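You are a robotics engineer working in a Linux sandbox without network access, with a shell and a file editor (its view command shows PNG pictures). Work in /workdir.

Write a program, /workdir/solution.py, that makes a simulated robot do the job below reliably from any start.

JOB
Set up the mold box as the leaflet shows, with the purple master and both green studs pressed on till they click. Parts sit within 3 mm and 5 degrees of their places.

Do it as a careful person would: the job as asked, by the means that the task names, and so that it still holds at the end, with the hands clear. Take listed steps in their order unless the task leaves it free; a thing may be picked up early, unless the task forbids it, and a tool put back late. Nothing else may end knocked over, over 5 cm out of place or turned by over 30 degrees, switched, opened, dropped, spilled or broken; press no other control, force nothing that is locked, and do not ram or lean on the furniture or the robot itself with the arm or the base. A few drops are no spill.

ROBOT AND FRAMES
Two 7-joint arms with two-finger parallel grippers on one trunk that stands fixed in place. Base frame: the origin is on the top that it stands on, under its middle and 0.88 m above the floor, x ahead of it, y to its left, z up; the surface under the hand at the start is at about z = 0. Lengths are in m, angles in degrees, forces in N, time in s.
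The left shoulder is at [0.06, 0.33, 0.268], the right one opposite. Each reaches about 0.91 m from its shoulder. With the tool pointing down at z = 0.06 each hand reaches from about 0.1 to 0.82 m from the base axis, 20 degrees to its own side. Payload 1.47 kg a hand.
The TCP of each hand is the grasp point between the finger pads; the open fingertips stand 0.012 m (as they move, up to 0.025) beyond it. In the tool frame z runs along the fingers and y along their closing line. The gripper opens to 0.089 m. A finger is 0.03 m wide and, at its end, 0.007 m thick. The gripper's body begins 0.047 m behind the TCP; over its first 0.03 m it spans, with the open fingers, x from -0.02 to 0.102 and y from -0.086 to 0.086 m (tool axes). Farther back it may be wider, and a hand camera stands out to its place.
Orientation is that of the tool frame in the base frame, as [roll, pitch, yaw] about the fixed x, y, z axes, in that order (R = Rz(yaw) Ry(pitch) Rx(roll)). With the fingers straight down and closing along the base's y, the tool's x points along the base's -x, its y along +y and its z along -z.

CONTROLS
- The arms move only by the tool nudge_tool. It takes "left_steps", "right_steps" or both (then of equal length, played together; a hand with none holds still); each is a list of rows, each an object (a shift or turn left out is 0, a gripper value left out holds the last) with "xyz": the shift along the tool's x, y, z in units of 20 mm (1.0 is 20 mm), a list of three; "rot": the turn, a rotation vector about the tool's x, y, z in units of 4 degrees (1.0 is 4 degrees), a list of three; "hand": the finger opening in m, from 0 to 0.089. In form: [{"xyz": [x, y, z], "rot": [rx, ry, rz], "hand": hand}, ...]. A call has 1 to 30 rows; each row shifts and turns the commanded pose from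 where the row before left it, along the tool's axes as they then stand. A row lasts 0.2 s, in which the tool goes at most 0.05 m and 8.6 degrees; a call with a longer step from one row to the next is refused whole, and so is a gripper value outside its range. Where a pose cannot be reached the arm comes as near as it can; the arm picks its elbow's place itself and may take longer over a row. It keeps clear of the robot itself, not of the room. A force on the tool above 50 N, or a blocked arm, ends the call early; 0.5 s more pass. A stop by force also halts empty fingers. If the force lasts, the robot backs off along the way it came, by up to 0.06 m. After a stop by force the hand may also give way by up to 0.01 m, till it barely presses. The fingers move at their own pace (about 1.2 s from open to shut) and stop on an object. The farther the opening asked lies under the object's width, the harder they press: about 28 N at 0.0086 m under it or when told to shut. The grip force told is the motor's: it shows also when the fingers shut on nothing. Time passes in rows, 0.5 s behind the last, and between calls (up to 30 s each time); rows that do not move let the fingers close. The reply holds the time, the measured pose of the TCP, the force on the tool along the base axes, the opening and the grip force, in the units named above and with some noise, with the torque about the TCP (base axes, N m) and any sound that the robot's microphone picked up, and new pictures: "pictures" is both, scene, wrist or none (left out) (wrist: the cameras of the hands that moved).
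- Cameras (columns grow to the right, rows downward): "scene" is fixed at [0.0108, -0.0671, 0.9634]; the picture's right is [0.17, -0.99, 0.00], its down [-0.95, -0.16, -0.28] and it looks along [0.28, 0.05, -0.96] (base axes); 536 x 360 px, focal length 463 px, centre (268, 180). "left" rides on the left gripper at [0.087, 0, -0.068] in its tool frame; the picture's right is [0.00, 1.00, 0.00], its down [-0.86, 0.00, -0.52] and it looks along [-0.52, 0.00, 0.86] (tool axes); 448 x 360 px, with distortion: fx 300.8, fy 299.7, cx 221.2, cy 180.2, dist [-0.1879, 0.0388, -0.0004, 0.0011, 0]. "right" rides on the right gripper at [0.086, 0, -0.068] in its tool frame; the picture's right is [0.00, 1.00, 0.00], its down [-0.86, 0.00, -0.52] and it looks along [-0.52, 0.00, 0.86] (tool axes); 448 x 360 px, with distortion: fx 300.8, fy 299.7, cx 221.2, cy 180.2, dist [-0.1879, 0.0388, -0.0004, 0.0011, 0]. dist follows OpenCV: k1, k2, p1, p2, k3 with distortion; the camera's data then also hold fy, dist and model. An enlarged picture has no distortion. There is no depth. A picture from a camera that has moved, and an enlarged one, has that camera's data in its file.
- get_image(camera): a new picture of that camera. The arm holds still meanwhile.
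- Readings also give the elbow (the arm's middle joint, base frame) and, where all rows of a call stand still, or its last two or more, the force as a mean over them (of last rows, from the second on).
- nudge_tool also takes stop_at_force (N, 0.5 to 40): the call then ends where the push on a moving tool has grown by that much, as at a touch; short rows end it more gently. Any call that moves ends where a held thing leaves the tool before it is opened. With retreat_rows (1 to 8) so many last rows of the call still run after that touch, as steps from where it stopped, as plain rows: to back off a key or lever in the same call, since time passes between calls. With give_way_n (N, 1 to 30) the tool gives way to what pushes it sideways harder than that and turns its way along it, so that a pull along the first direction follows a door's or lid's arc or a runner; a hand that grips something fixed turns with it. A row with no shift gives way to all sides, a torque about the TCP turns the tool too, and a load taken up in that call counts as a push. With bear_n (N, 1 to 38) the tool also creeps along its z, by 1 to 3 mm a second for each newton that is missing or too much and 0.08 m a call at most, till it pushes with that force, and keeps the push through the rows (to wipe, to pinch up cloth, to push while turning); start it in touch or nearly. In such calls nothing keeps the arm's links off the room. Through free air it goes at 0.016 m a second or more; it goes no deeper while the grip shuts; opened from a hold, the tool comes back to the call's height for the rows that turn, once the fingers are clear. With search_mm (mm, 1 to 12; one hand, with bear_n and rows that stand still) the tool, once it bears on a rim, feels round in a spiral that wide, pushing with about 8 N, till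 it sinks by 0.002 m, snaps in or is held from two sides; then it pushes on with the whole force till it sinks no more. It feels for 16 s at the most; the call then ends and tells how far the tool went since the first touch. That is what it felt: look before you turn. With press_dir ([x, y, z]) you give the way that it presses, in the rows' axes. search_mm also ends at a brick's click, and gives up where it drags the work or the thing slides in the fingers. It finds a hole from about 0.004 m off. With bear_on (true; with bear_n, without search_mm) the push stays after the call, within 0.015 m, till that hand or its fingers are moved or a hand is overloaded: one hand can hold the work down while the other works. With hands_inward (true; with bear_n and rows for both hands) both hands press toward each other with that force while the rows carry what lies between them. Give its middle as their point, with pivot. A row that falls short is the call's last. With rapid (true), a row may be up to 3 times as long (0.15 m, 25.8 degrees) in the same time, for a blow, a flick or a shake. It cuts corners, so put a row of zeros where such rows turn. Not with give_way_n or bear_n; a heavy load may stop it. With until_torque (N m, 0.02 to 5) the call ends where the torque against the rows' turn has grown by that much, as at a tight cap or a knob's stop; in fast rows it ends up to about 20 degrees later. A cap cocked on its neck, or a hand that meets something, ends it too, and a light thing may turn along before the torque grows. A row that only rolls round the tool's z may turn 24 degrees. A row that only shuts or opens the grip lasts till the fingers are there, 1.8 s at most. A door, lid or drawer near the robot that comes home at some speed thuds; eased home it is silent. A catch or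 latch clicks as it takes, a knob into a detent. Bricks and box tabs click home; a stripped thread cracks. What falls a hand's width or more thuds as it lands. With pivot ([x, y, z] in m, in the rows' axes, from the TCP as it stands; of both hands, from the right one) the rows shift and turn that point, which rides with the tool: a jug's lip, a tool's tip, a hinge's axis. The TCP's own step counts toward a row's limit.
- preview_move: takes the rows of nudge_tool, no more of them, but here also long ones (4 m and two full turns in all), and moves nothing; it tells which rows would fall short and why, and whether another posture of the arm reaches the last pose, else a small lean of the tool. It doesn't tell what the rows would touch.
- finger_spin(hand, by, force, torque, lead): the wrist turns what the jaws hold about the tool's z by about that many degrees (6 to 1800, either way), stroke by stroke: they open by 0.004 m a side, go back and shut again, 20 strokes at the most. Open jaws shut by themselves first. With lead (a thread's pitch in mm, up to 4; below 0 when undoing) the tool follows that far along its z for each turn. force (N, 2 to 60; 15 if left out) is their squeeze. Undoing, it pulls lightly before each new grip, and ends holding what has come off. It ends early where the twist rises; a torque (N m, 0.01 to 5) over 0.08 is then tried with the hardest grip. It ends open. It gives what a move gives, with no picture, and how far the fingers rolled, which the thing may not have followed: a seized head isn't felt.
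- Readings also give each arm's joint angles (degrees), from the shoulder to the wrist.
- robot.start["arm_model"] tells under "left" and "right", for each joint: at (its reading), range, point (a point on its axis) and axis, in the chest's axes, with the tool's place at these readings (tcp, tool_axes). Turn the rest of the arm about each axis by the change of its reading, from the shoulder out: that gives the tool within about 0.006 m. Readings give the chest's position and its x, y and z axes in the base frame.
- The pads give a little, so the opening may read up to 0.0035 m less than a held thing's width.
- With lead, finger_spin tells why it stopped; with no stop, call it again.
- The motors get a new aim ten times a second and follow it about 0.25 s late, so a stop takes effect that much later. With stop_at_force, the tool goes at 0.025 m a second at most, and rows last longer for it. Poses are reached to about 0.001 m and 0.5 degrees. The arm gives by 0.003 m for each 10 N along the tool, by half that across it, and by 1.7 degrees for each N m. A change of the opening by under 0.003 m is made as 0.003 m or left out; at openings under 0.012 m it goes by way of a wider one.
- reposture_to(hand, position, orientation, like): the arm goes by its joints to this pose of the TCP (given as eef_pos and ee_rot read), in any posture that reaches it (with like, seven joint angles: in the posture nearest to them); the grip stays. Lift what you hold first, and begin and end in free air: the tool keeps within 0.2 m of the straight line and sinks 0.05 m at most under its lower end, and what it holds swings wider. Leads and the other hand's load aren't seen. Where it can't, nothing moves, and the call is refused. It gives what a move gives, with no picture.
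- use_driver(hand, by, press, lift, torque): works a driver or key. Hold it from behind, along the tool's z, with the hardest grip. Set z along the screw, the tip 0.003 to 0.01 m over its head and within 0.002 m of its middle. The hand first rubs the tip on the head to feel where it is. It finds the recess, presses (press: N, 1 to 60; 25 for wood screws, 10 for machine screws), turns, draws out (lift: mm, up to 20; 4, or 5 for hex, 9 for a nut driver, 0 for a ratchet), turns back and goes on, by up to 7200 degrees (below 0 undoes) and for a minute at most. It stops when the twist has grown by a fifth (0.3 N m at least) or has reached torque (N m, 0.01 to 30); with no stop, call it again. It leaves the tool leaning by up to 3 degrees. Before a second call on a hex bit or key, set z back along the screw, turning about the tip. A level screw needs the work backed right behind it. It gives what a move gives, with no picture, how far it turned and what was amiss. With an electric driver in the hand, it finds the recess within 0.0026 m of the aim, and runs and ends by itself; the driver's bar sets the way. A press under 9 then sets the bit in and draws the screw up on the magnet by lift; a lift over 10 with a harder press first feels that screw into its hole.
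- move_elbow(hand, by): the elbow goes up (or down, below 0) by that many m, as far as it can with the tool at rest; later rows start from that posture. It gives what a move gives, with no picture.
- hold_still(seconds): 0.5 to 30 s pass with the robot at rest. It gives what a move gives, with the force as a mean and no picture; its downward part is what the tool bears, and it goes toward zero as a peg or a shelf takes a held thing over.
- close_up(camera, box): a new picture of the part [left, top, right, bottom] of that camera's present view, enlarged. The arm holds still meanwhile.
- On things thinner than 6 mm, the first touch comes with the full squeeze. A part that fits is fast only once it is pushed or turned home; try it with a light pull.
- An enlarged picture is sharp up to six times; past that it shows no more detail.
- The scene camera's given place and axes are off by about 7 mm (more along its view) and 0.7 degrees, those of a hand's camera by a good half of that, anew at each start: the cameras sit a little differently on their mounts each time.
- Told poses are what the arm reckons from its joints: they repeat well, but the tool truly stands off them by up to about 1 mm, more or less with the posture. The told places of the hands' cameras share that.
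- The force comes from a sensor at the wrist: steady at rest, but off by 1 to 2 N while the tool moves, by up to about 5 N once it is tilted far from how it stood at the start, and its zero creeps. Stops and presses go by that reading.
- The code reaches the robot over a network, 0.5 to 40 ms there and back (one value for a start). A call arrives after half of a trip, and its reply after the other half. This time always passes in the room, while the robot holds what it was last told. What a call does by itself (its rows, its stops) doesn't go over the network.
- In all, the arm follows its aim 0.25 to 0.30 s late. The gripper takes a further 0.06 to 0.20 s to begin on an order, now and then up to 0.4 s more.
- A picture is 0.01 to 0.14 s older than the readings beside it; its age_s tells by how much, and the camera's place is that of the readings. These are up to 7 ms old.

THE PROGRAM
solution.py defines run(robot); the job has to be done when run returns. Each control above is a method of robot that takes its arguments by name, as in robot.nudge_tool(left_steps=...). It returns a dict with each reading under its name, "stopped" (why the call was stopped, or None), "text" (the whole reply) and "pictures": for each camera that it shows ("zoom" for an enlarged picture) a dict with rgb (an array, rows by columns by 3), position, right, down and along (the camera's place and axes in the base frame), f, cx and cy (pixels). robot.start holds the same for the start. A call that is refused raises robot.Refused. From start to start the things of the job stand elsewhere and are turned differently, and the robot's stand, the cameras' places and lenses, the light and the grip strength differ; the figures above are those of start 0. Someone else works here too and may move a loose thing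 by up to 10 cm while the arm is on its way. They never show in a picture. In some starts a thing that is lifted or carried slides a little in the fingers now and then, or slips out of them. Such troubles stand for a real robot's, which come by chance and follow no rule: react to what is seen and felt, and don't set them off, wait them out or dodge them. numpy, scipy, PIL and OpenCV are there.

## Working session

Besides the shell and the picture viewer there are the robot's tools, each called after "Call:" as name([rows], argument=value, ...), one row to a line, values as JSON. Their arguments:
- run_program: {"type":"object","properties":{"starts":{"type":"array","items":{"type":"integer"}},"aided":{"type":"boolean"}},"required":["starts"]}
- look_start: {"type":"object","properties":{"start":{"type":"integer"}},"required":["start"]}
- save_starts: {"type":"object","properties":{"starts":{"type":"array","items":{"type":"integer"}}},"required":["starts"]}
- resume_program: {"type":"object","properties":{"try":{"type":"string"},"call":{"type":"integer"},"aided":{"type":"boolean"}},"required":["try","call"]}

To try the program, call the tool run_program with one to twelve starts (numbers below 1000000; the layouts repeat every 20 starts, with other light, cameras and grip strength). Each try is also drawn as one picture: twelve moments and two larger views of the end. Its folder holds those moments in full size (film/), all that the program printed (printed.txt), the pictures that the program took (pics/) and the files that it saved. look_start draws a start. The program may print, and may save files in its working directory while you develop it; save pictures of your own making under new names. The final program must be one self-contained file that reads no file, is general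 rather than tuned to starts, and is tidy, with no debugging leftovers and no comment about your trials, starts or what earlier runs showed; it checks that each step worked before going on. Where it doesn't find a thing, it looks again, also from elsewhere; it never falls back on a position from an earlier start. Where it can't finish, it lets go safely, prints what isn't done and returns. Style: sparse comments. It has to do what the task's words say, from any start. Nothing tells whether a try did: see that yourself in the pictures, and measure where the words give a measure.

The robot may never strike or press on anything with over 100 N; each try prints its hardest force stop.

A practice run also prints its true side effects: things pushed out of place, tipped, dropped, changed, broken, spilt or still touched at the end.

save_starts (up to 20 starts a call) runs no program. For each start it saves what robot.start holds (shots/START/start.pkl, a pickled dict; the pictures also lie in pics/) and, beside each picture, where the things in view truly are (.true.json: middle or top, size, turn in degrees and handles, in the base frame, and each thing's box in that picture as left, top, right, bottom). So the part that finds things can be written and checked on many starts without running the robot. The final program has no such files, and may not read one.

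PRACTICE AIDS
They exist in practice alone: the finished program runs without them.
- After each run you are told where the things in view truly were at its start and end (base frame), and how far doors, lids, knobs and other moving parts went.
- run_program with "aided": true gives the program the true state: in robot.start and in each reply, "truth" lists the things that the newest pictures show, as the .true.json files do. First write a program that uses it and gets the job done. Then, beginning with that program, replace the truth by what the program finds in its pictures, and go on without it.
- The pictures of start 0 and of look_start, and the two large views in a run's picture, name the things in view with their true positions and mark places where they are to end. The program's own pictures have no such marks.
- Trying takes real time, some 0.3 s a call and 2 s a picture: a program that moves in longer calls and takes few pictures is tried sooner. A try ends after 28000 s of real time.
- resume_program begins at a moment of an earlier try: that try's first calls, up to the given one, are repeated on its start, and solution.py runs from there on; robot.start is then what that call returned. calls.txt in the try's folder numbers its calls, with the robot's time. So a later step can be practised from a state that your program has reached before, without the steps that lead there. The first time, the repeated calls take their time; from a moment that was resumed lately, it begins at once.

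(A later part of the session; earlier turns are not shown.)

Call:
run_program(starts=[3,7,18,19,6,14], aided=true)

```text
start 3: the program ran to its end; ended at 648 s after 446 calls; force stops 0; side effects: none; picture: runs/020_start3/film.png
truly, at the start (base frame, m): grooved base middle [0.207, 0.052, 0.022], turned 113.0 degrees; blue wall middle [0.228, 0.3, 0.036], turned 2.0 degrees; orange wall middle [0.277, -0.149, 0.036], turned 2.0 degrees; blue wall middle [0.23, 0.24, 0.036], turned 2.0 degrees; orange wall middle [0.279, -0.209, 0.036], turned 2.0 degrees; paperweight master middle [0.308, 0.195, 0.023], turned -66.0 degrees; locating stud middle [0.257, 0.333, 0.016], turned 88.0 degrees; locating stud middle [0.227, 0.324, 0.016], turned -91.0 degrees; mold box leaflet middle [0.489, -0.014, 0.133], turned -88.0 degrees; paint shaker rubber cup middle [0.453, 0.28, 0.082], slid to -0.0 (shut 0.0, open 0.004); resin stirrer paddle middle [0.348, 0.5, 0.184], turned to 0.0 degrees (shut 0.0, open 360.0); paint shaker plug middle [0.673, 0.2, 0.24], turned -90.0 degrees; paint shaker middle [0.453, 0.28, 0.035], turned -90.0 degrees; ultraviolet lamp middle [0.418, -0.37, 0.048], turned -90.0 degrees; ultraviolet lamp start button middle [0.368, -0.435, 0.1], slid to -0.0 (shut 0.0, open 0.003); ultraviolet lamp tray middle [0.375, -0.37, 0.019], slid to 0.0 (shut 0.0, open 0.13)
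truly, at the end (base frame, m): grooved base middle [0.209, 0.052, 0.022], turned 113.0 degrees; blue wall middle [0.246, 0.068, 0.048], turned -67.0 degrees; orange wall middle [0.225, 0.016, 0.048], turned 23.0 degrees; blue wall middle [0.173, 0.036, 0.048], turned -67.0 degrees; orange wall middle [0.194, 0.089, 0.048], turned -157.0 degrees; paperweight master middle [0.209, 0.052, 0.041], turned -95.0 degrees; locating stud middle [0.242, 0.039, 0.036], turned -44.0 degrees; locating stud middle [0.175, 0.065, 0.036], turned -19.0 degrees; ink bottle middle [0.565, -0.347, 0.578], turned -108.0 degrees; ink bottle middle [0.568, -0.3, 0.578], turned -110.0 degrees; ink bottle middle [0.567, -0.395, 0.578], turned -112.0 degrees; ink bottle middle [0.569, -0.254, 0.578], turned -58.0 degrees; ink bottle middle [0.566, -0.443, 0.578], turned -91.0 degrees; ink bottle middle [0.567, -0.202, 0.578], turned -100.0 degrees
truly, parts that move: paint shaker rubber cup slides from 0 (shut) to 4 (open) mm: -0 at the start, -0 to -0 on the way, -0 at the end; resin stirrer paddle turns from 0 (shut) to 360 (open) degrees: 0 at the start, 0 to 0 on the way, 0 at the end; ultraviolet lamp start button slides from 0 (shut) to 3 (open) mm: -0 at the start, -0 to -0 on the way, -0 at the end; ultraviolet lamp tray slides from 0 (shut) to 130 (open) mm: 0 at the start, 0 to 0 on the way, 0 at the end; resin stirrer power switch turns from 0 (shut) to 40 (open) degrees: -0 at the start, -0 to -0 on the way, -0 at the end
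The mold box is set up.
END calls 446 views 80 cpu 36

start 7: the program ran to its end; ended at 486 s after 339 calls; force stops 0; side effects: none; picture: runs/020_start7/film.png
truly, at the start (base frame, m): grooved base middle [0.3, -0.01, 0.022], turned -90.0 degrees; blue wall middle [0.265, 0.245, 0.036], turned 0.0 degrees; orange wall middle [0.299, -0.205, 0.036], turned 0.0 degrees; blue wall middle [0.265, 0.185, 0.036], turned 0.0 degrees; orange wall middle [0.299, -0.265, 0.036], turned 0.0 degrees; paperweight master middle [0.224, -0.155, 0.023], turned -79.0 degrees; locating stud middle [0.163, 0.195, 0.007], turned -111.0 degrees; locating stud middle [0.334, -0.103, 0.016], turned -49.0 degrees; paint shaker plug middle [0.673, 0.15, 0.24], turned -90.0 degrees; paint shaker rubber cup middle [0.453, 0.23, 0.082], slid to -0.0 (shut 0.0, open 0.004); mold box leaflet middle [0.517, -0.073, 0.133], turned -88.0 degrees; paint shaker middle [0.453, 0.23, 0.035], turned -90.0 degrees; paint shaker cord middle [0.627, 0.167, 0.062]; mold making board middle [0.285, -0.01, 0.01], turned -90.0 degrees; ultraviolet lamp middle [0.418, -0.42, 0.048], turned -90.0 degrees; ultraviolet lamp start button middle [0.368, -0.485, 0.1], slid to -0.0 (shut 0.0, open 0.003)
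truly, at the end (base frame, m): grooved base middle [0.3, -0.01, 0.022], turned -90.0 degrees; blue wall middle [0.34, -0.01, 0.048], turned -90.0 degrees; orange wall middle [0.3, -0.05, 0.048], turned 0.0 degrees; blue wall middle [0.26, -0.011, 0.048], turned 90.0 degrees; orange wall middle [0.299, 0.03, 0.048], turned -180.0 degrees; paperweight master middle [0.3, -0.01, 0.041], turned -19.0 degrees; locating stud middle [0.326, -0.035, 0.036], turned 149.0 degrees; locating stud middle [0.275, 0.016, 0.036], turned 96.0 degrees; ink bottle middle [0.568, -0.35, 0.578], turned -110.0 degrees; ink bottle middle [0.569, -0.304, 0.578], turned -58.0 degrees; ink bottle middle [0.565, -0.397, 0.578], turned -108.0 degrees; ink bottle middle [0.567, -0.252, 0.578], turned -100.0 degrees; ink bottle middle [0.567, -0.445, 0.578], turned -112.0 degrees; ink bottle middle [0.566, -0.493, 0.578], turned -91.0 degrees; resin stirrer head middle [0.396, 0.45, 0.299], slid to 0.0 (shut 0.0, open 0.11)
truly, parts that move: paint shaker rubber cup slides from 0 (shut) to 4 (open) mm: -0 at the start, -0 to -0 on the way, -0 at the end; ultraviolet lamp start button slides from 0 (shut) to 3 (open) mm: -0 at the start, -0 to -0 on the way, -0 at the end; ultraviolet lamp tray slides from 0 (shut) to 130 (open) mm: 0 at the start, 0 to 0 on the way, 0 at the end; resin stirrer power switch turns from 0 (shut) to 40 (open) degrees: -0 at the start, -0 to -0 on the way, -0 at the end; resin bench first stack first drawer slides from 0 (shut) to 380 (open) mm: 0 at the start, 0 to 0 on the way, 0 at the end; resin stirrer paddle turns from 0 (shut) to 360 (open) degrees: 0 at the start, 0 to 0 on the way, 0 at the end; resin stirrer head slides from 0 (shut) to 110 (open) mm: 0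 at the start, 0 to 0 on the way, 0 at the end
The mold box is set up.
END calls 339 views 64 cpu 20

start 18: the program ran to its end; ended at 563 s after 391 calls; force stops 0; side effects: none; picture: runs/020_start18/film.png
truly, at the start (base frame, m): grooved base middle [0.31, 0.018, 0.022], turned 17.0 degrees; blue wall middle [0.265, 0.245, 0.036], turned 0.0 degrees; orange wall middle [0.299, -0.205, 0.036], turned 0.0 degrees; blue wall middle [0.265, 0.185, 0.036], turned 0.0 degrees; orange wall middle [0.299, -0.265, 0.036], turned 0.0 degrees; paperweight master middle [0.188, -0.2, 0.023], turned -56.0 degrees; locating stud middle [0.165, 0.243, 0.009], turned -173.0 degrees; locating stud middle [0.232, -0.148, 0.016], turned 65.0 degrees; mold box leaflet middle [0.505, -0.07, 0.133], turned -90.0 degrees; paint shaker rubber cup middle [0.453, 0.23, 0.082], slid to -0.0 (shut 0.0, open 0.004); paint shaker plug middle [0.673, 0.15, 0.24], turned -90.0 degrees; ultraviolet lamp middle [0.418, -0.42, 0.048], turned -90.0 degrees; paint shaker middle [0.453, 0.23, 0.035], turned -90.0 degrees; resin stirrer head middle [0.396, 0.45, 0.299], slid to 0.0 (shut 0.0, open 0.11); mold making board middle [0.285, -0.01, 0.01], turned -90.0 degrees; ultraviolet lamp tray middle [0.375, -0.42, 0.019], slid to 0.0 (shut 0.0, open 0.13)
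truly, at the end (base frame, m): grooved base middle [0.308, 0.016, 0.022], turned 17.0 degrees; blue wall middle [0.321, -0.022, 0.048], turned 17.0 degrees; orange wall middle [0.27, 0.004, 0.048], turned 107.0 degrees; blue wall middle [0.297, 0.054, 0.048], turned 17.0 degrees; orange wall middle [0.347, 0.027, 0.048], turned 107.0 degrees; paperweight master middle [0.308, 0.016, 0.041], turned -25.0 degrees; locating stud middle [0.291, -0.016, 0.036], turned -62.0 degrees; locating stud middle [0.325, 0.048, 0.036], turned -126.0 degrees; ink bottle middle [0.568, -0.35, 0.578], turned -110.0 degrees; ink bottle middle [0.569, -0.304, 0.578], turned -58.0 degrees; ink bottle middle [0.565, -0.397, 0.578], turned -108.0 degrees; ink bottle middle [0.567, -0.252, 0.578], turned -100.0 degrees; ink bottle middle [0.567, -0.445, 0.578], turned -112.0 degrees; ink bottle middle [0.566, -0.493, 0.578], turned -91.0 degrees; resin stirrer head middle [0.396, 0.45, 0.299], slid to 0.0 (shut 0.0, open 0.11)
truly, parts that move: paint shaker rubber cup slides from 0 (shut) to 4 (open) mm: -0 at the start, -0 to -0 on the way, -0 at the end; resin stirrer head slides from 0 (shut) to 110 (open) mm: 0 at the start, 0 to 0 on the way, 0 at the end; ultraviolet lamp tray slides from 0 (shut) to 130 (open) mm: 0 at the start, 0 to 0 on the way, 0 at the end; resin stirrer paddle turns from 0 (shut) to 360 (open) degrees: 0 at the start, 0 to 0 on the way, 0 at the end; resin stirrer power switch turns from 0 (shut) to 40 (open) degrees: -0 at the start, -0 to -0 on the way, -0 at the end; resin bench first stack first drawer slides from 0 (shut) to 380 (open) mm: 0 at the start, 0 to 0 on the way, 0 at the end; ultraviolet lamp start button slides from 0 (shut) to 3 (open)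 mm: -0 at the start, -0 to -0 on the way, -0 at the end
The mold box is set up.
END calls 391 views 66 cpu 21

start 19: the program ran to its end; ended at 687 s after 480 calls; force stops 0; side effects: none; picture: runs/020_start19/film.png
truly, at the start (base frame, m): grooved base middle [0.229, 0.046, 0.022], turned -109.0 degrees; blue wall middle [0.215, 0.295, 0.036], turned 0.0 degrees; orange wall middle [0.249, -0.155, 0.036], turned 0.0 degrees; blue wall middle [0.215, 0.235, 0.036], turned 0.0 degrees; orange wall middle [0.249, -0.215, 0.036], turned 0.0 degrees; paperweight master middle [0.191, -0.104, 0.023], turned 111.0 degrees; locating stud middle [0.203, 0.212, 0.016], turned -104.0 degrees; locating stud middle [0.343, -0.113, 0.007], turned 25.0 degrees; paint shaker plug middle [0.623, 0.2, 0.24], turned -90.0 degrees; paint shaker rubber cup middle [0.403, 0.28, 0.082], slid to -0.0 (shut 0.0, open 0.004); mold box leaflet middle [0.455, -0.02, 0.133], turned -90.0 degrees; ultraviolet lamp middle [0.368, -0.37, 0.048], turned -90.0 degrees; resin stirrer head middle [0.346, 0.5, 0.299], slid to 0.0 (shut 0.0, open 0.11); ultraviolet lamp start button middle [0.318, -0.435, 0.1], slid to -0.0 (shut 0.0, open 0.003); paint shaker middle [0.403, 0.28, 0.035], turned -90.0 degrees; ultraviolet lamp tray middle [0.325, -0.37, 0.019], slid to 0.0 (shut 0.0, open 0.13)
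truly, at the end (base frame, m): grooved base middle [0.236, 0.039, 0.022], turned -111.0 degrees; blue wall middle [0.273, 0.025, 0.048], turned 69.0 degrees; orange wall middle [0.221, 0.002, 0.048], turned -21.0 degrees; blue wall middle [0.198, 0.054, 0.048], turned 69.0 degrees; orange wall middle [0.25, 0.076, 0.048], turned -21.0 degrees; paperweight master middle [0.236, 0.039, 0.041], turned 172.0 degrees; locating stud middle [0.222, 0.072, 0.036], turned -7.0 degrees; locating stud middle [0.251, 0.006, 0.036], turned 7.0 degrees; ink bottle middle [0.515, -0.347, 0.578], turned -108.0 degrees; ink bottle middle [0.518, -0.3, 0.578], turned -110.0 degrees; ink bottle middle [0.517, -0.395, 0.578], turned -112.0 degrees; ink bottle middle [0.519, -0.253, 0.578], turned -58.0 degrees; ink bottle middle [0.517, -0.443, 0.578], turned -91.0 degrees; ink bottle middle [0.517, -0.202, 0.578], turned -100.0 degrees; resin stirrer head middle [0.346, 0.5, 0.299], slid to 0.0 (shut 0.0, open 0.11)
truly, parts that move: paint shaker rubber cup slides from 0 (shut) to 4 (open) mm: -0 at the start, -0 to -0 on the way, -0 at the end; resin stirrer head slides from 0 (shut) to 110 (open) mm: 0 at the start, 0 to 0 on the way, 0 at the end; ultraviolet lamp start button slides from 0 (shut) to 3 (open) mm: -0 at the start, -0 to -0 on the way, -0 at the end; ultraviolet lamp tray slides from 0 (shut) to 130 (open) mm: 0 at the start, 0 to 0 on the way, 0 at the end; resin stirrer paddle turns from 0 (shut) to 360 (open) degrees: 0 at the start, 0 to 0 on the way, 0 at the end; resin stirrer power switch turns from 0 (shut) to 40 (open) degrees: -0 at the start, -0 to -0 on the way, -0 at the end
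The mold box is set up.
END calls 480 views 96 cpu 38

start 6: the program ran to its end; ended at 188 s after 122 calls; force stops 0; side effects: none; picture: runs/020_start6/film.png
truly, at the start (base frame, m): grooved base middle [0.28, 0.032, 0.022], turned 2.0 degrees; blue wall middle [0.253, 0.257, 0.036], turned -1.0 degrees; orange wall middle [0.283, -0.193, 0.036], turned -1.0 degrees; blue wall middle [0.253, 0.197, 0.036], turned -1.0 degrees; orange wall middle [0.282, -0.253, 0.036], turned -1.0 degrees; paperweight master middle [0.323, -0.118, 0.023], turned 147.0 degrees; locating stud middle [0.358, 0.178, 0.016], turned 147.0 degrees; locating stud middle [0.291, 0.17, 0.016], turned -81.0 degrees; paint shaker rubber cup middle [0.453, 0.23, 0.082], slid to -0.0 (shut 0.0, open 0.004); ultraviolet lamp middle [0.418, -0.42, 0.048], turned -90.0 degrees; paint shaker plug middle [0.673, 0.15, 0.24], turned -90.0 degrees; ultraviolet lamp start button middle [0.368, -0.485, 0.1], slid to -0.0 (shut 0.0, open 0.003); mold box leaflet middle [0.509, -0.081, 0.133], turned -91.0 degrees; ultraviolet lamp tray middle [0.375, -0.42, 0.019], slid to 0.0 (shut 0.0, open 0.13); paint shaker middle [0.453, 0.23, 0.035], turned -90.0 degrees; mold making board middle [0.271, 0.002, 0.01], turned -91.0 degrees
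truly, at the end (base frame, m): grooved base middle [0.28, 0.032, 0.022], turned 2.0 degrees; blue wall middle [0.253, 0.257, 0.036], turned -1.0 degrees; orange wall middle [0.283, -0.193, 0.036], turned -1.0 degrees; blue wall middle [0.253, 0.197, 0.036], turned -1.0 degrees; orange wall middle [0.282, -0.253, 0.036], turned -1.0 degrees; paperweight master middle [0.28, 0.032, 0.041], turned 177.0 degrees; locating stud middle [0.358, 0.18, 0.016], turned 58.0 degrees; locating stud middle [0.29, 0.169, 0.016], turned -171.0 degrees; ink bottle middle [0.568, -0.35, 0.578], turned -110.0 degrees; ink bottle middle [0.569, -0.304, 0.578], turned -58.0 degrees; ink bottle middle [0.565, -0.397, 0.578], turned -108.0 degrees; ink bottle middle [0.567, -0.252, 0.578], turned -100.0 degrees; ink bottle middle [0.567, -0.445, 0.578], turned -112.0 degrees; ink bottle middle [0.566, -0.493, 0.578], turned -91.0 degrees
truly, parts that move: paint shaker rubber cup slides from 0 (shut) to 4 (open) mm: -0 at the start, -0 to -0 on the way, -0 at the end; ultraviolet lamp start button slides from 0 (shut) to 3 (open) mm: -0 at the start, -0 to -0 on the way, -0 at the end; ultraviolet lamp tray slides from 0 (shut) to 130 (open) mm: 0 at the start, 0 to 0 on the way, 0 at the end; resin stirrer power switch turns from 0 (shut) to 40 (open) degrees: -0 at the start, -0 to -0 on the way, -0 at the end; resin stirrer paddle turns from 0 (shut) to 360 (open) degrees: 0 at the start, 0 to 0 on the way, 0 at the end
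Not done, as too many setbacks. Not in place: stud, stud, blue wall, blue wall, orange wall, orange wall.
END calls 122 views 37 cpu 22

start 14: the program ran to its end; ended at 622 s after 443 calls; force stops 0; side effects: none; picture: runs/020_start14/film.png
truly, at the start (base frame, m): grooved base middle [0.295, 0.099, 0.022], turned -91.0 degrees; blue wall middle [0.262, 0.355, 0.036], turned -1.0 degrees; orange wall middle [0.292, -0.095, 0.036], turned -1.0 degrees; blue wall middle [0.262, 0.295, 0.036], turned -1.0 degrees; orange wall middle [0.291, -0.155, 0.036], turned -1.0 degrees; paperweight master middle [0.171, 0.026, 0.021], turned 74.0 degrees; locating stud middle [0.331, 0.192, 0.016], turned 12.0 degrees; locating stud middle [0.254, 0.324, 0.016], turned 32.0 degrees; ultraviolet lamp middle [0.418, -0.32, 0.048], turned -90.0 degrees; paint shaker rubber cup middle [0.453, 0.33, 0.082], slid to -0.0 (shut 0.0, open 0.004); ultraviolet lamp start button middle [0.368, -0.385, 0.1], slid to -0.0 (shut 0.0, open 0.003); mold box leaflet middle [0.528, 0.03, 0.133], turned -87.0 degrees; resin stirrer head middle [0.397, 0.55, 0.299], slid to 0.0 (shut 0.0, open 0.11); ultraviolet lamp tray middle [0.375, -0.32, 0.019], slid to 0.0 (shut 0.0, open 0.13); paint shaker plug middle [0.673, 0.25, 0.24], turned -90.0 degrees; paint shaker middle [0.453, 0.33, 0.035], turned -90.0 degrees
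truly, at the end (base frame, m): grooved base middle [0.295, 0.1, 0.022], turned -91.0 degrees; blue wall middle [0.334, 0.1, 0.048], turned -91.0 degrees; orange wall middle [0.294, 0.06, 0.048], turned 0.0 degrees; blue wall middle [0.254, 0.1, 0.048], turned 89.0 degrees; orange wall middle [0.294, 0.14, 0.048], turned 0.0 degrees; paperweight master middle [0.295, 0.1, 0.041], turned 90.0 degrees; locating stud middle [0.27, 0.125, 0.036], turned -130.0 degrees; locating stud middle [0.32, 0.074, 0.036], turned -79.0 degrees; ink bottle middle [0.567, -0.345, 0.578], turned -112.0 degrees; ink bottle middle [0.565, -0.297, 0.578], turned -108.0 degrees; ink bottle middle [0.566, -0.393, 0.578], turned -91.0 degrees; ink bottle middle [0.568, -0.25, 0.578], turned -110.0 degrees; ink bottle middle [0.569, -0.204, 0.578], turned -58.0 degrees; ink bottle middle [0.567, -0.152, 0.578], turned -100.0 degrees
truly, parts that move: paint shaker rubber cup slides from 0 (shut) to 4 (open) mm: -0 at the start, -0 to -0 on the way, -0 at the end; ultraviolet lamp start button slides from 0 (shut) to 3 (open) mm: -0 at the start, -0 to -0 on the way, -0 at the end; resin stirrer head slides from 0 (shut) to 110 (open) mm: 0 at the start, 0 to 0 on the way, 0 at the end; ultraviolet lamp tray slides from 0 (shut) to 130 (open) mm: 0 at the start, 0 to 0 on the way, 0 at the end; resin stirrer paddle turns from 0 (shut) to 360 (open) degrees: 0 at the start, 0 to 0 on the way, 0 at the end; resin stirrer power switch turns from 0 (shut) to 40 (open) degrees: -0 at the start, -0 to -0 on the way, -0 at the end
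The mold box is set up.
END calls 443 views 85 cpu 26
```

```bash
cd /workdir/runs; cat > /workdir/dev/brief.sh <<'E'
#!/bin/bash
for d in /workdir/runs/$1*; do echo "== $(basename $d)"; grep -E "Setback|seated False|not sit|Not done|Traceback|handed|SHOW|stopped in|touch 8" $d/log.txt | grep -v "stopped in row.*force" | cut -c1-${2:-150}; echo "   refused $(grep -c REFUSED $d/log.txt) picks $(grep -c picked $d/log.txt) wall-touches $(grep -c 'touch 7' $d/log.txt)"; done
E
chmod +x /workdir/dev/brief.sh; /workdir/dev/brief.sh 020; sed -n 22,45p 020_start6/log.txt | cut -c1-200; grep -h seated 020*/log.txt | cut -c1-140 | head -40
```

```text
== 020_start14
      #91 nudge_tool ['the left tool went since the first touch: [-0.0013, 0.0005, -0.0057]', 'stopped in row 3 (left hand): it sank and bears again, 
      #138 nudge_tool ['the left tool went since the first touch: [-0.0007, 0.0005, -0.0058]', 'heard: snap', 'stopped in row 3 (left hand): it sank a
      #209 nudge_tool ['the left tool went since the first touch: [-0.0001, 0.0003, -0.0007]', 'heard: snap', 'stopped in row 3 (left hand): it sank a
      #259 nudge_tool ['stopped in row 8 (left hand): the held thing left the tool; the commanded pose is now the measured one']
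Setback: the blue wall slipped out of the fingers
      #286 nudge_tool ['stopped in row 8 (left hand): the held thing left the tool; the commanded pose is now the measured one']
Setback: the blue wall slipped out of the fingers
      #358 nudge_tool ['stopped in row 8 (right hand): the held thing left the tool; the commanded pose is now the measured one']
Setback: the orange wall slipped out of the fingers
   refused 0 picks 13 wall-touches 4
== 020_start18
      #75 nudge_tool ['the left tool went since the first touch: [-0.0025, -0.0003, 0.0002]', 'stopped in row 3 (left hand): it sank and bears again, 
      #168 nudge_tool ['the right wrist leant on something, up to 13 N', 'stopped in row 15 (right hand): the arm was blocked; the commanded pose is n
Setback: the right hand was stopped: stopped in row 15 (right hand): the arm was blocked; the commanded pose is now the measured one
   refused 0 picks 12 wall-touches 14
== 020_start19
Setback: the fingers met something at the stud
Setback: the fingers met something at the stud
Setback: the fingers met something at the stud
Setback: the fingers met something at the stud
Setback: the fingers met something at the stud
Setback: the fingers met something at the stud
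Setback: the fingers met something at the stud
      #236 nudge_tool ['the right tool went since the first touch: [-0.0005, -0.0003, -0.0055]', 'heard: snap', 'stopped in row 3 (right hand): it san
Setback: the fingers met something at the stud
Setback: the fingers missed the stud
Setback: the fingers missed the stud
      #291 nudge_tool ['stopped in row 1 (right hand): the held thing left the tool; the commanded pose is now the measured one']
Setback: the fingers missed the stud
      #357 nudge_tool ['the right tool went since the first touch: [-0.0002, -0.0016, -0.0064]', 'heard: snap', 'stopped in row 3 (right hand): it san
   refused 0 picks 11 wall-touches 4
== 020_start3
      #74 nudge_tool ['the left tool went since the first touch: [0.0012, 0.0009, 0.0003]', 'stopped in row 3 (left hand): it sank and bears again, or
Setback: the fingers met something at the stud
Setback: the fingers met something at the stud
Setback: the fingers met something at the stud
      #193 nudge_tool ['the right tool went since the first touch: [-0.0005, -0.0007, -0.0054]', 'heard: snap', 'stopped in row 3 (right hand): it san
      #354 nudge_tool ['stopped in row 6 (right hand): the held thing left the tool; the commanded pose is now the measured one']
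Setback: the orange wall slipped out of the fingers
  seated False drift 0.0 [2] orange [0.1932 0.0877 0.048 ] tilt 0 az -157 | err [-0.8 -1.3 -0. ] true [0.194, 0.089, 0.048] yaw -157 tilt 0
   refused 3 picks 11 wall-touches 7
== 020_start6
Setback: out of reach
Setback: out of reach
Setback: out of reach
Setback: out of reach
Setback: out of reach
Setback: out of reach
Setback: out of reach
Setback: out of reach
Not done, as too many setbacks. Not in place: stud, stud, blue wall, blue wall, orange wall, orange wall.
   refused 0 picks 1 wall-touches 0
== 020_start7
   refused 2 picks 10 wall-touches 4
STEP #83 advance ['stud'] t=136 cpu=5
  inspect 0.12 left stud [0.2889 0.1699 0.016 ] tilt 90 az -81 | err [-1.1  0.9 -0. ] true [0.29, 0.169, 0.016] yaw -171 tilt 90
Setback: out of reach
  inspect 0.13 left stud [0.2889 0.1705 0.016 ] tilt 90 az -81 | err [-1.1  1.5 -0. ] true [0.29, 0.169, 0.016] yaw -171 tilt 90
Setback: out of reach
  inspect 0.09 left stud [0.2886 0.1709 0.016 ] tilt 90 az -80 | err [-1.4  1.9 -0. ] true [0.29, 0.169, 0.016] yaw -171 tilt 90
Setback: out of reach
  inspect 0.12 left stud [0.2887 0.1699 0.016 ] tilt 90 az -81 | err [-1.3  0.9 -0. ] true [0.29, 0.169, 0.016] yaw -171 tilt 90
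Setback: out of reach
  inspect 0.07 left stud [0.2888 0.1702 0.016 ] tilt 90 az -81 | err [-1.2  1.2 -0. ] true [0.29, 0.169, 0.016] yaw -171 tilt 90
Setback: out of reach
  inspect 0.03 left stud [0.2887 0.17   0.016 ] tilt 90 az -81 | err [-1.3  1.  -0. ] true [0.29, 0.169, 0.016] yaw -171 tilt 90
Setback: out of reach
  inspect 0.06 left stud [0.2889 0.17   0.016 ] tilt 90 az -81 | err [-1.1  1.  -0. ] true [0.29, 0.169, 0.016] yaw -171 tilt 90
Setback: out of reach
  inspect 0.04 left stud [0.2886 0.1699 0.016 ] tilt 90 az -81 | err [-1.4  0.9 -0. ] true [0.29, 0.169, 0.016] yaw -171 tilt 90
Setback: out of reach
Not done, as too many setbacks. Not in place: stud, stud, blue wall, blue wall, orange wall, orange wall.
END calls 122 views 37 cpu 22
  seated True drift 0.7 [4] blue [0.2549 0.0991 0.0483] tilt 0 az -90 | err [-0.1  0.1  0.3] true [0.255, 0.099, 0.048] yaw 89 tilt 0
  seated True drift 1.3 [4] blue [0.255  0.0986 0.0483] tilt 0 az -90 | err [-0.  -0.4  0.3] true [0.255, 0.099, 0.048] yaw 89 tilt 0
  seated True drift 0.1 [3] blue [0.2548 0.0993 0.0482] tilt 0 az -90 | err [-0.2  0.3  0.2] true [0.255, 0.099, 0.048] yaw 89 tilt 0
  seated True drift 0.6 [4] blue [0.2541 0.1    0.0483] tilt 0 az -91 | err [-0.9  1.   0.3] true [0.255, 0.099, 0.048] yaw 89 tilt 0
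  seated True drift 1.1 [3] blue [0.2543 0.0992 0.0484] tilt 0 az -90 | err [-0.7  0.2  0.4] true [0.255, 0.099, 0.048] yaw 89 tilt 0
  seated True drift 1.0 [3] blue [0.3342 0.0987 0.0484] tilt 0 az -90 | err [-0.8 -0.3  0.4] true [0.335, 0.099, 0.048] yaw -91 tilt 0
  seated True drift 1.0 [3] blue [0.2548 0.099  0.0487] tilt 0 az -90 | err [-0.2  0.   0.7] true [0.255, 0.099, 0.048] yaw 89 tilt 0
  seated True drift 0.9 [3] blue [0.3348 0.0985 0.0487] tilt 0 az -90 | err [-0.2 -0.5  0.7] true [0.335, 0.099, 0.048] yaw -91 tilt 0
  seated True drift 0.0 [3] orange [0.2935 0.059  0.0488] tilt 0 az 180 | err [-0.5 -1.   0.8] true [0.294, 0.06, 0.048] yaw -1 tilt 0
  seated True drift 0.0 [2] orange [0.2951 0.1398 0.0487] tilt 0 az 180 | err [ 1.1 -0.2  0.7] true [0.294, 0.14, 0.048] yaw 0 tilt 0
  seated True drift 0.0 [2] orange [0.2946 0.0598 0.0487] tilt 0 az 180 | err [ 0.6 -0.2  0.7] true [0.294, 0.06, 0.048] yaw 0 tilt 0
  seated True drift 0.7 [3] blue [0.2962 0.0539 0.0482] tilt 0 az -163 | err [ 0.2 -1.1  0.2] true [0.296, 0.055, 0.048] yaw 17 tilt 0
  seated True drift -0.2 [3] blue [ 0.3208 -0.0216  0.0483] tilt 0 az -163 | err [0.8 0.4 0.3] true [0.32, -0.022, 0.048] yaw 17 tilt 0
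  seated True drift 1.0 [3] blue [0.2965 0.0546 0.0483] tilt 0 az -163 | err [ 0.5 -0.4  0.3] true [0.296, 0.055, 0.048] yaw 17 tilt 0
  seated True drift 0.0 [3] orange [0.2703 0.0044 0.0485] tilt 0 az 107 | err [0.3 0.4 0.5] true [0.27, 0.004, 0.048] yaw 107 tilt 0
  seated True drift 0.0 [2] orange [0.2706 0.0043 0.0486] tilt 0 az 107 | err [0.6 0.3 0.6] true [0.27, 0.004, 0.048] yaw 107 tilt 1
  seated True drift 0.0 [2] orange [0.347  0.0282 0.0486] tilt 0 az 107 | err [-0.   1.2  0.6] true [0.347, 0.027, 0.048] yaw 107 tilt 0
  seated True drift 0.3 [4] blue [0.1991 0.0535 0.0482] tilt 0 az -111 | err [0.1 0.5 0.2] true [0.199, 0.053, 0.048] yaw 69 tilt 0
  seated True drift -0.0 [3] blue [0.274  0.0252 0.0483] tilt 0 az -111 | err [0.  0.2 0.3] true [0.274, 0.025, 0.048] yaw 69 tilt 0
  seated True drift 0.2 [3] blue [0.1992 0.0536 0.0483] tilt 0 az -111 | err [0.2 0.6 0.3] true [0.199, 0.053, 0.048] yaw 69 tilt 0
  seated True drift 0.0 [3] orange [0.2222 0.0022 0.0483] tilt 0 az 159 | err [1.2 0.2 0.3] true [0.221, 0.002, 0.048] yaw -21 tilt 0
  seated True drift 0.0 [2] orange [0.2225 0.0021 0.0479] tilt 0 az 159 | err [ 1.5  0.1 -0.1] true [0.221, 0.002, 0.048] yaw -21 tilt 0
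  seated True drift 0.0 [2] orange [0.2511 0.0768 0.0479] tilt 0 az 159 | err [ 1.1  0.8 -0.1] true [0.25, 0.076, 0.048] yaw -21 tilt 0
  seated True drift -0.8 [4] blue [0.1717 0.0357 0.048 ] tilt 0 az -67 | err [ 0.7 -1.3 -0. ] true [0.171, 0.037, 0.048] yaw -66 tilt 0
  seated True drift 0.6 [3] blue [0.2457 0.0661 0.0479] tilt 0 az -67 | err [-0.3 -0.9 -0.1] true [0.246, 0.067, 0.048] yaw -67 tilt 0
  seated True drift -0.8 [3] blue [0.1717 0.0358 0.0479] tilt 0 az -67 | err [ 0.7 -1.2 -0.1] true [0.171, 0.037, 0.048] yaw -66 tilt 0
  seated True drift 0.4 [3] blue [0.2455 0.0662 0.0479] tilt 0 az -67 | err [-0.5 -0.8 -0.1] true [0.246, 0.067, 0.048] yaw -67 tilt 0
  seated True drift -0.8 [3] blue [0.1715 0.0356 0.0479] tilt 0 az -67 | err [ 0.5 -1.4 -0.1] true [0.171, 0.037, 0.048] yaw -66 tilt 0
  seated True drift 0.0 [3] orange [0.2246 0.0138 0.0479] tilt 0 az -157 | err [-0.4 -1.2 -0.1] true [0.225, 0.015, 0.048] yaw 23 tilt 0
  seated False drift 0.0 [2] orange [0.1932 0.0877 0.048 ] tilt 0 az -157 | err [-0.8 -1.3 -0. ] true [0.194, 0.089, 0.048] yaw -157 tilt 0
  seated True drift 0.0 [2] orange [0.225  0.0143 0.048 ] tilt 0 az -157 | err [-0.  -1.7 -0. ] true [0.225, 0.016, 0.048] yaw 23 tilt 0
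  seated True drift 0.0 [2] orange [0.193  0.0874 0.0477] tilt 0 az -157 | err [-1.  -1.6 -0.3] true [0.194, 0.089, 0.048] yaw -157 tilt 0
  seated True drift -1.3 [4] blue [ 0.259  -0.0088  0.0479] tilt 0 az -90 | err [-1.   0.2 -0.1] true [0.26, -0.009, 0.048] yaw 90 tilt 0
  seated True drift -0.9 [3] blue [ 0.2586 -0.0094  0.0479] tilt 0 az -90 | err [-1.4 -0.4 -0.1] true [0.26, -0.009, 0.048] yaw 90 tilt 0
  seated True drift 1.6 [3] blue [ 0.3386 -0.0118  0.0479] tilt 0 az -90 | err [-1.4 -0.8 -0.1] true [0.34, -0.011, 0.048] yaw -90 tilt 0
  seated True drift 0.0 [2] orange [ 0.3011 -0.0496  0.0477] tilt 0 az -180 | err [ 1.1  0.4 -0.3] true [0.3, -0.05, 0.048] yaw 0 tilt 0
  seated True drift 0.0 [2] orange [ 0.3006 -0.0501  0.048 ] tilt 0 az -180 | err [ 0.6 -0.1 -0. ] true [0.3, -0.05, 0.048] yaw 0 tilt 0
  seated True drift 0.0 [2] orange [0.3    0.0299 0.048 ] tilt 0 az -180 | err [ 1.  -0.1 -0. ] true [0.299, 0.03, 0.048] yaw -180 tilt 0
```

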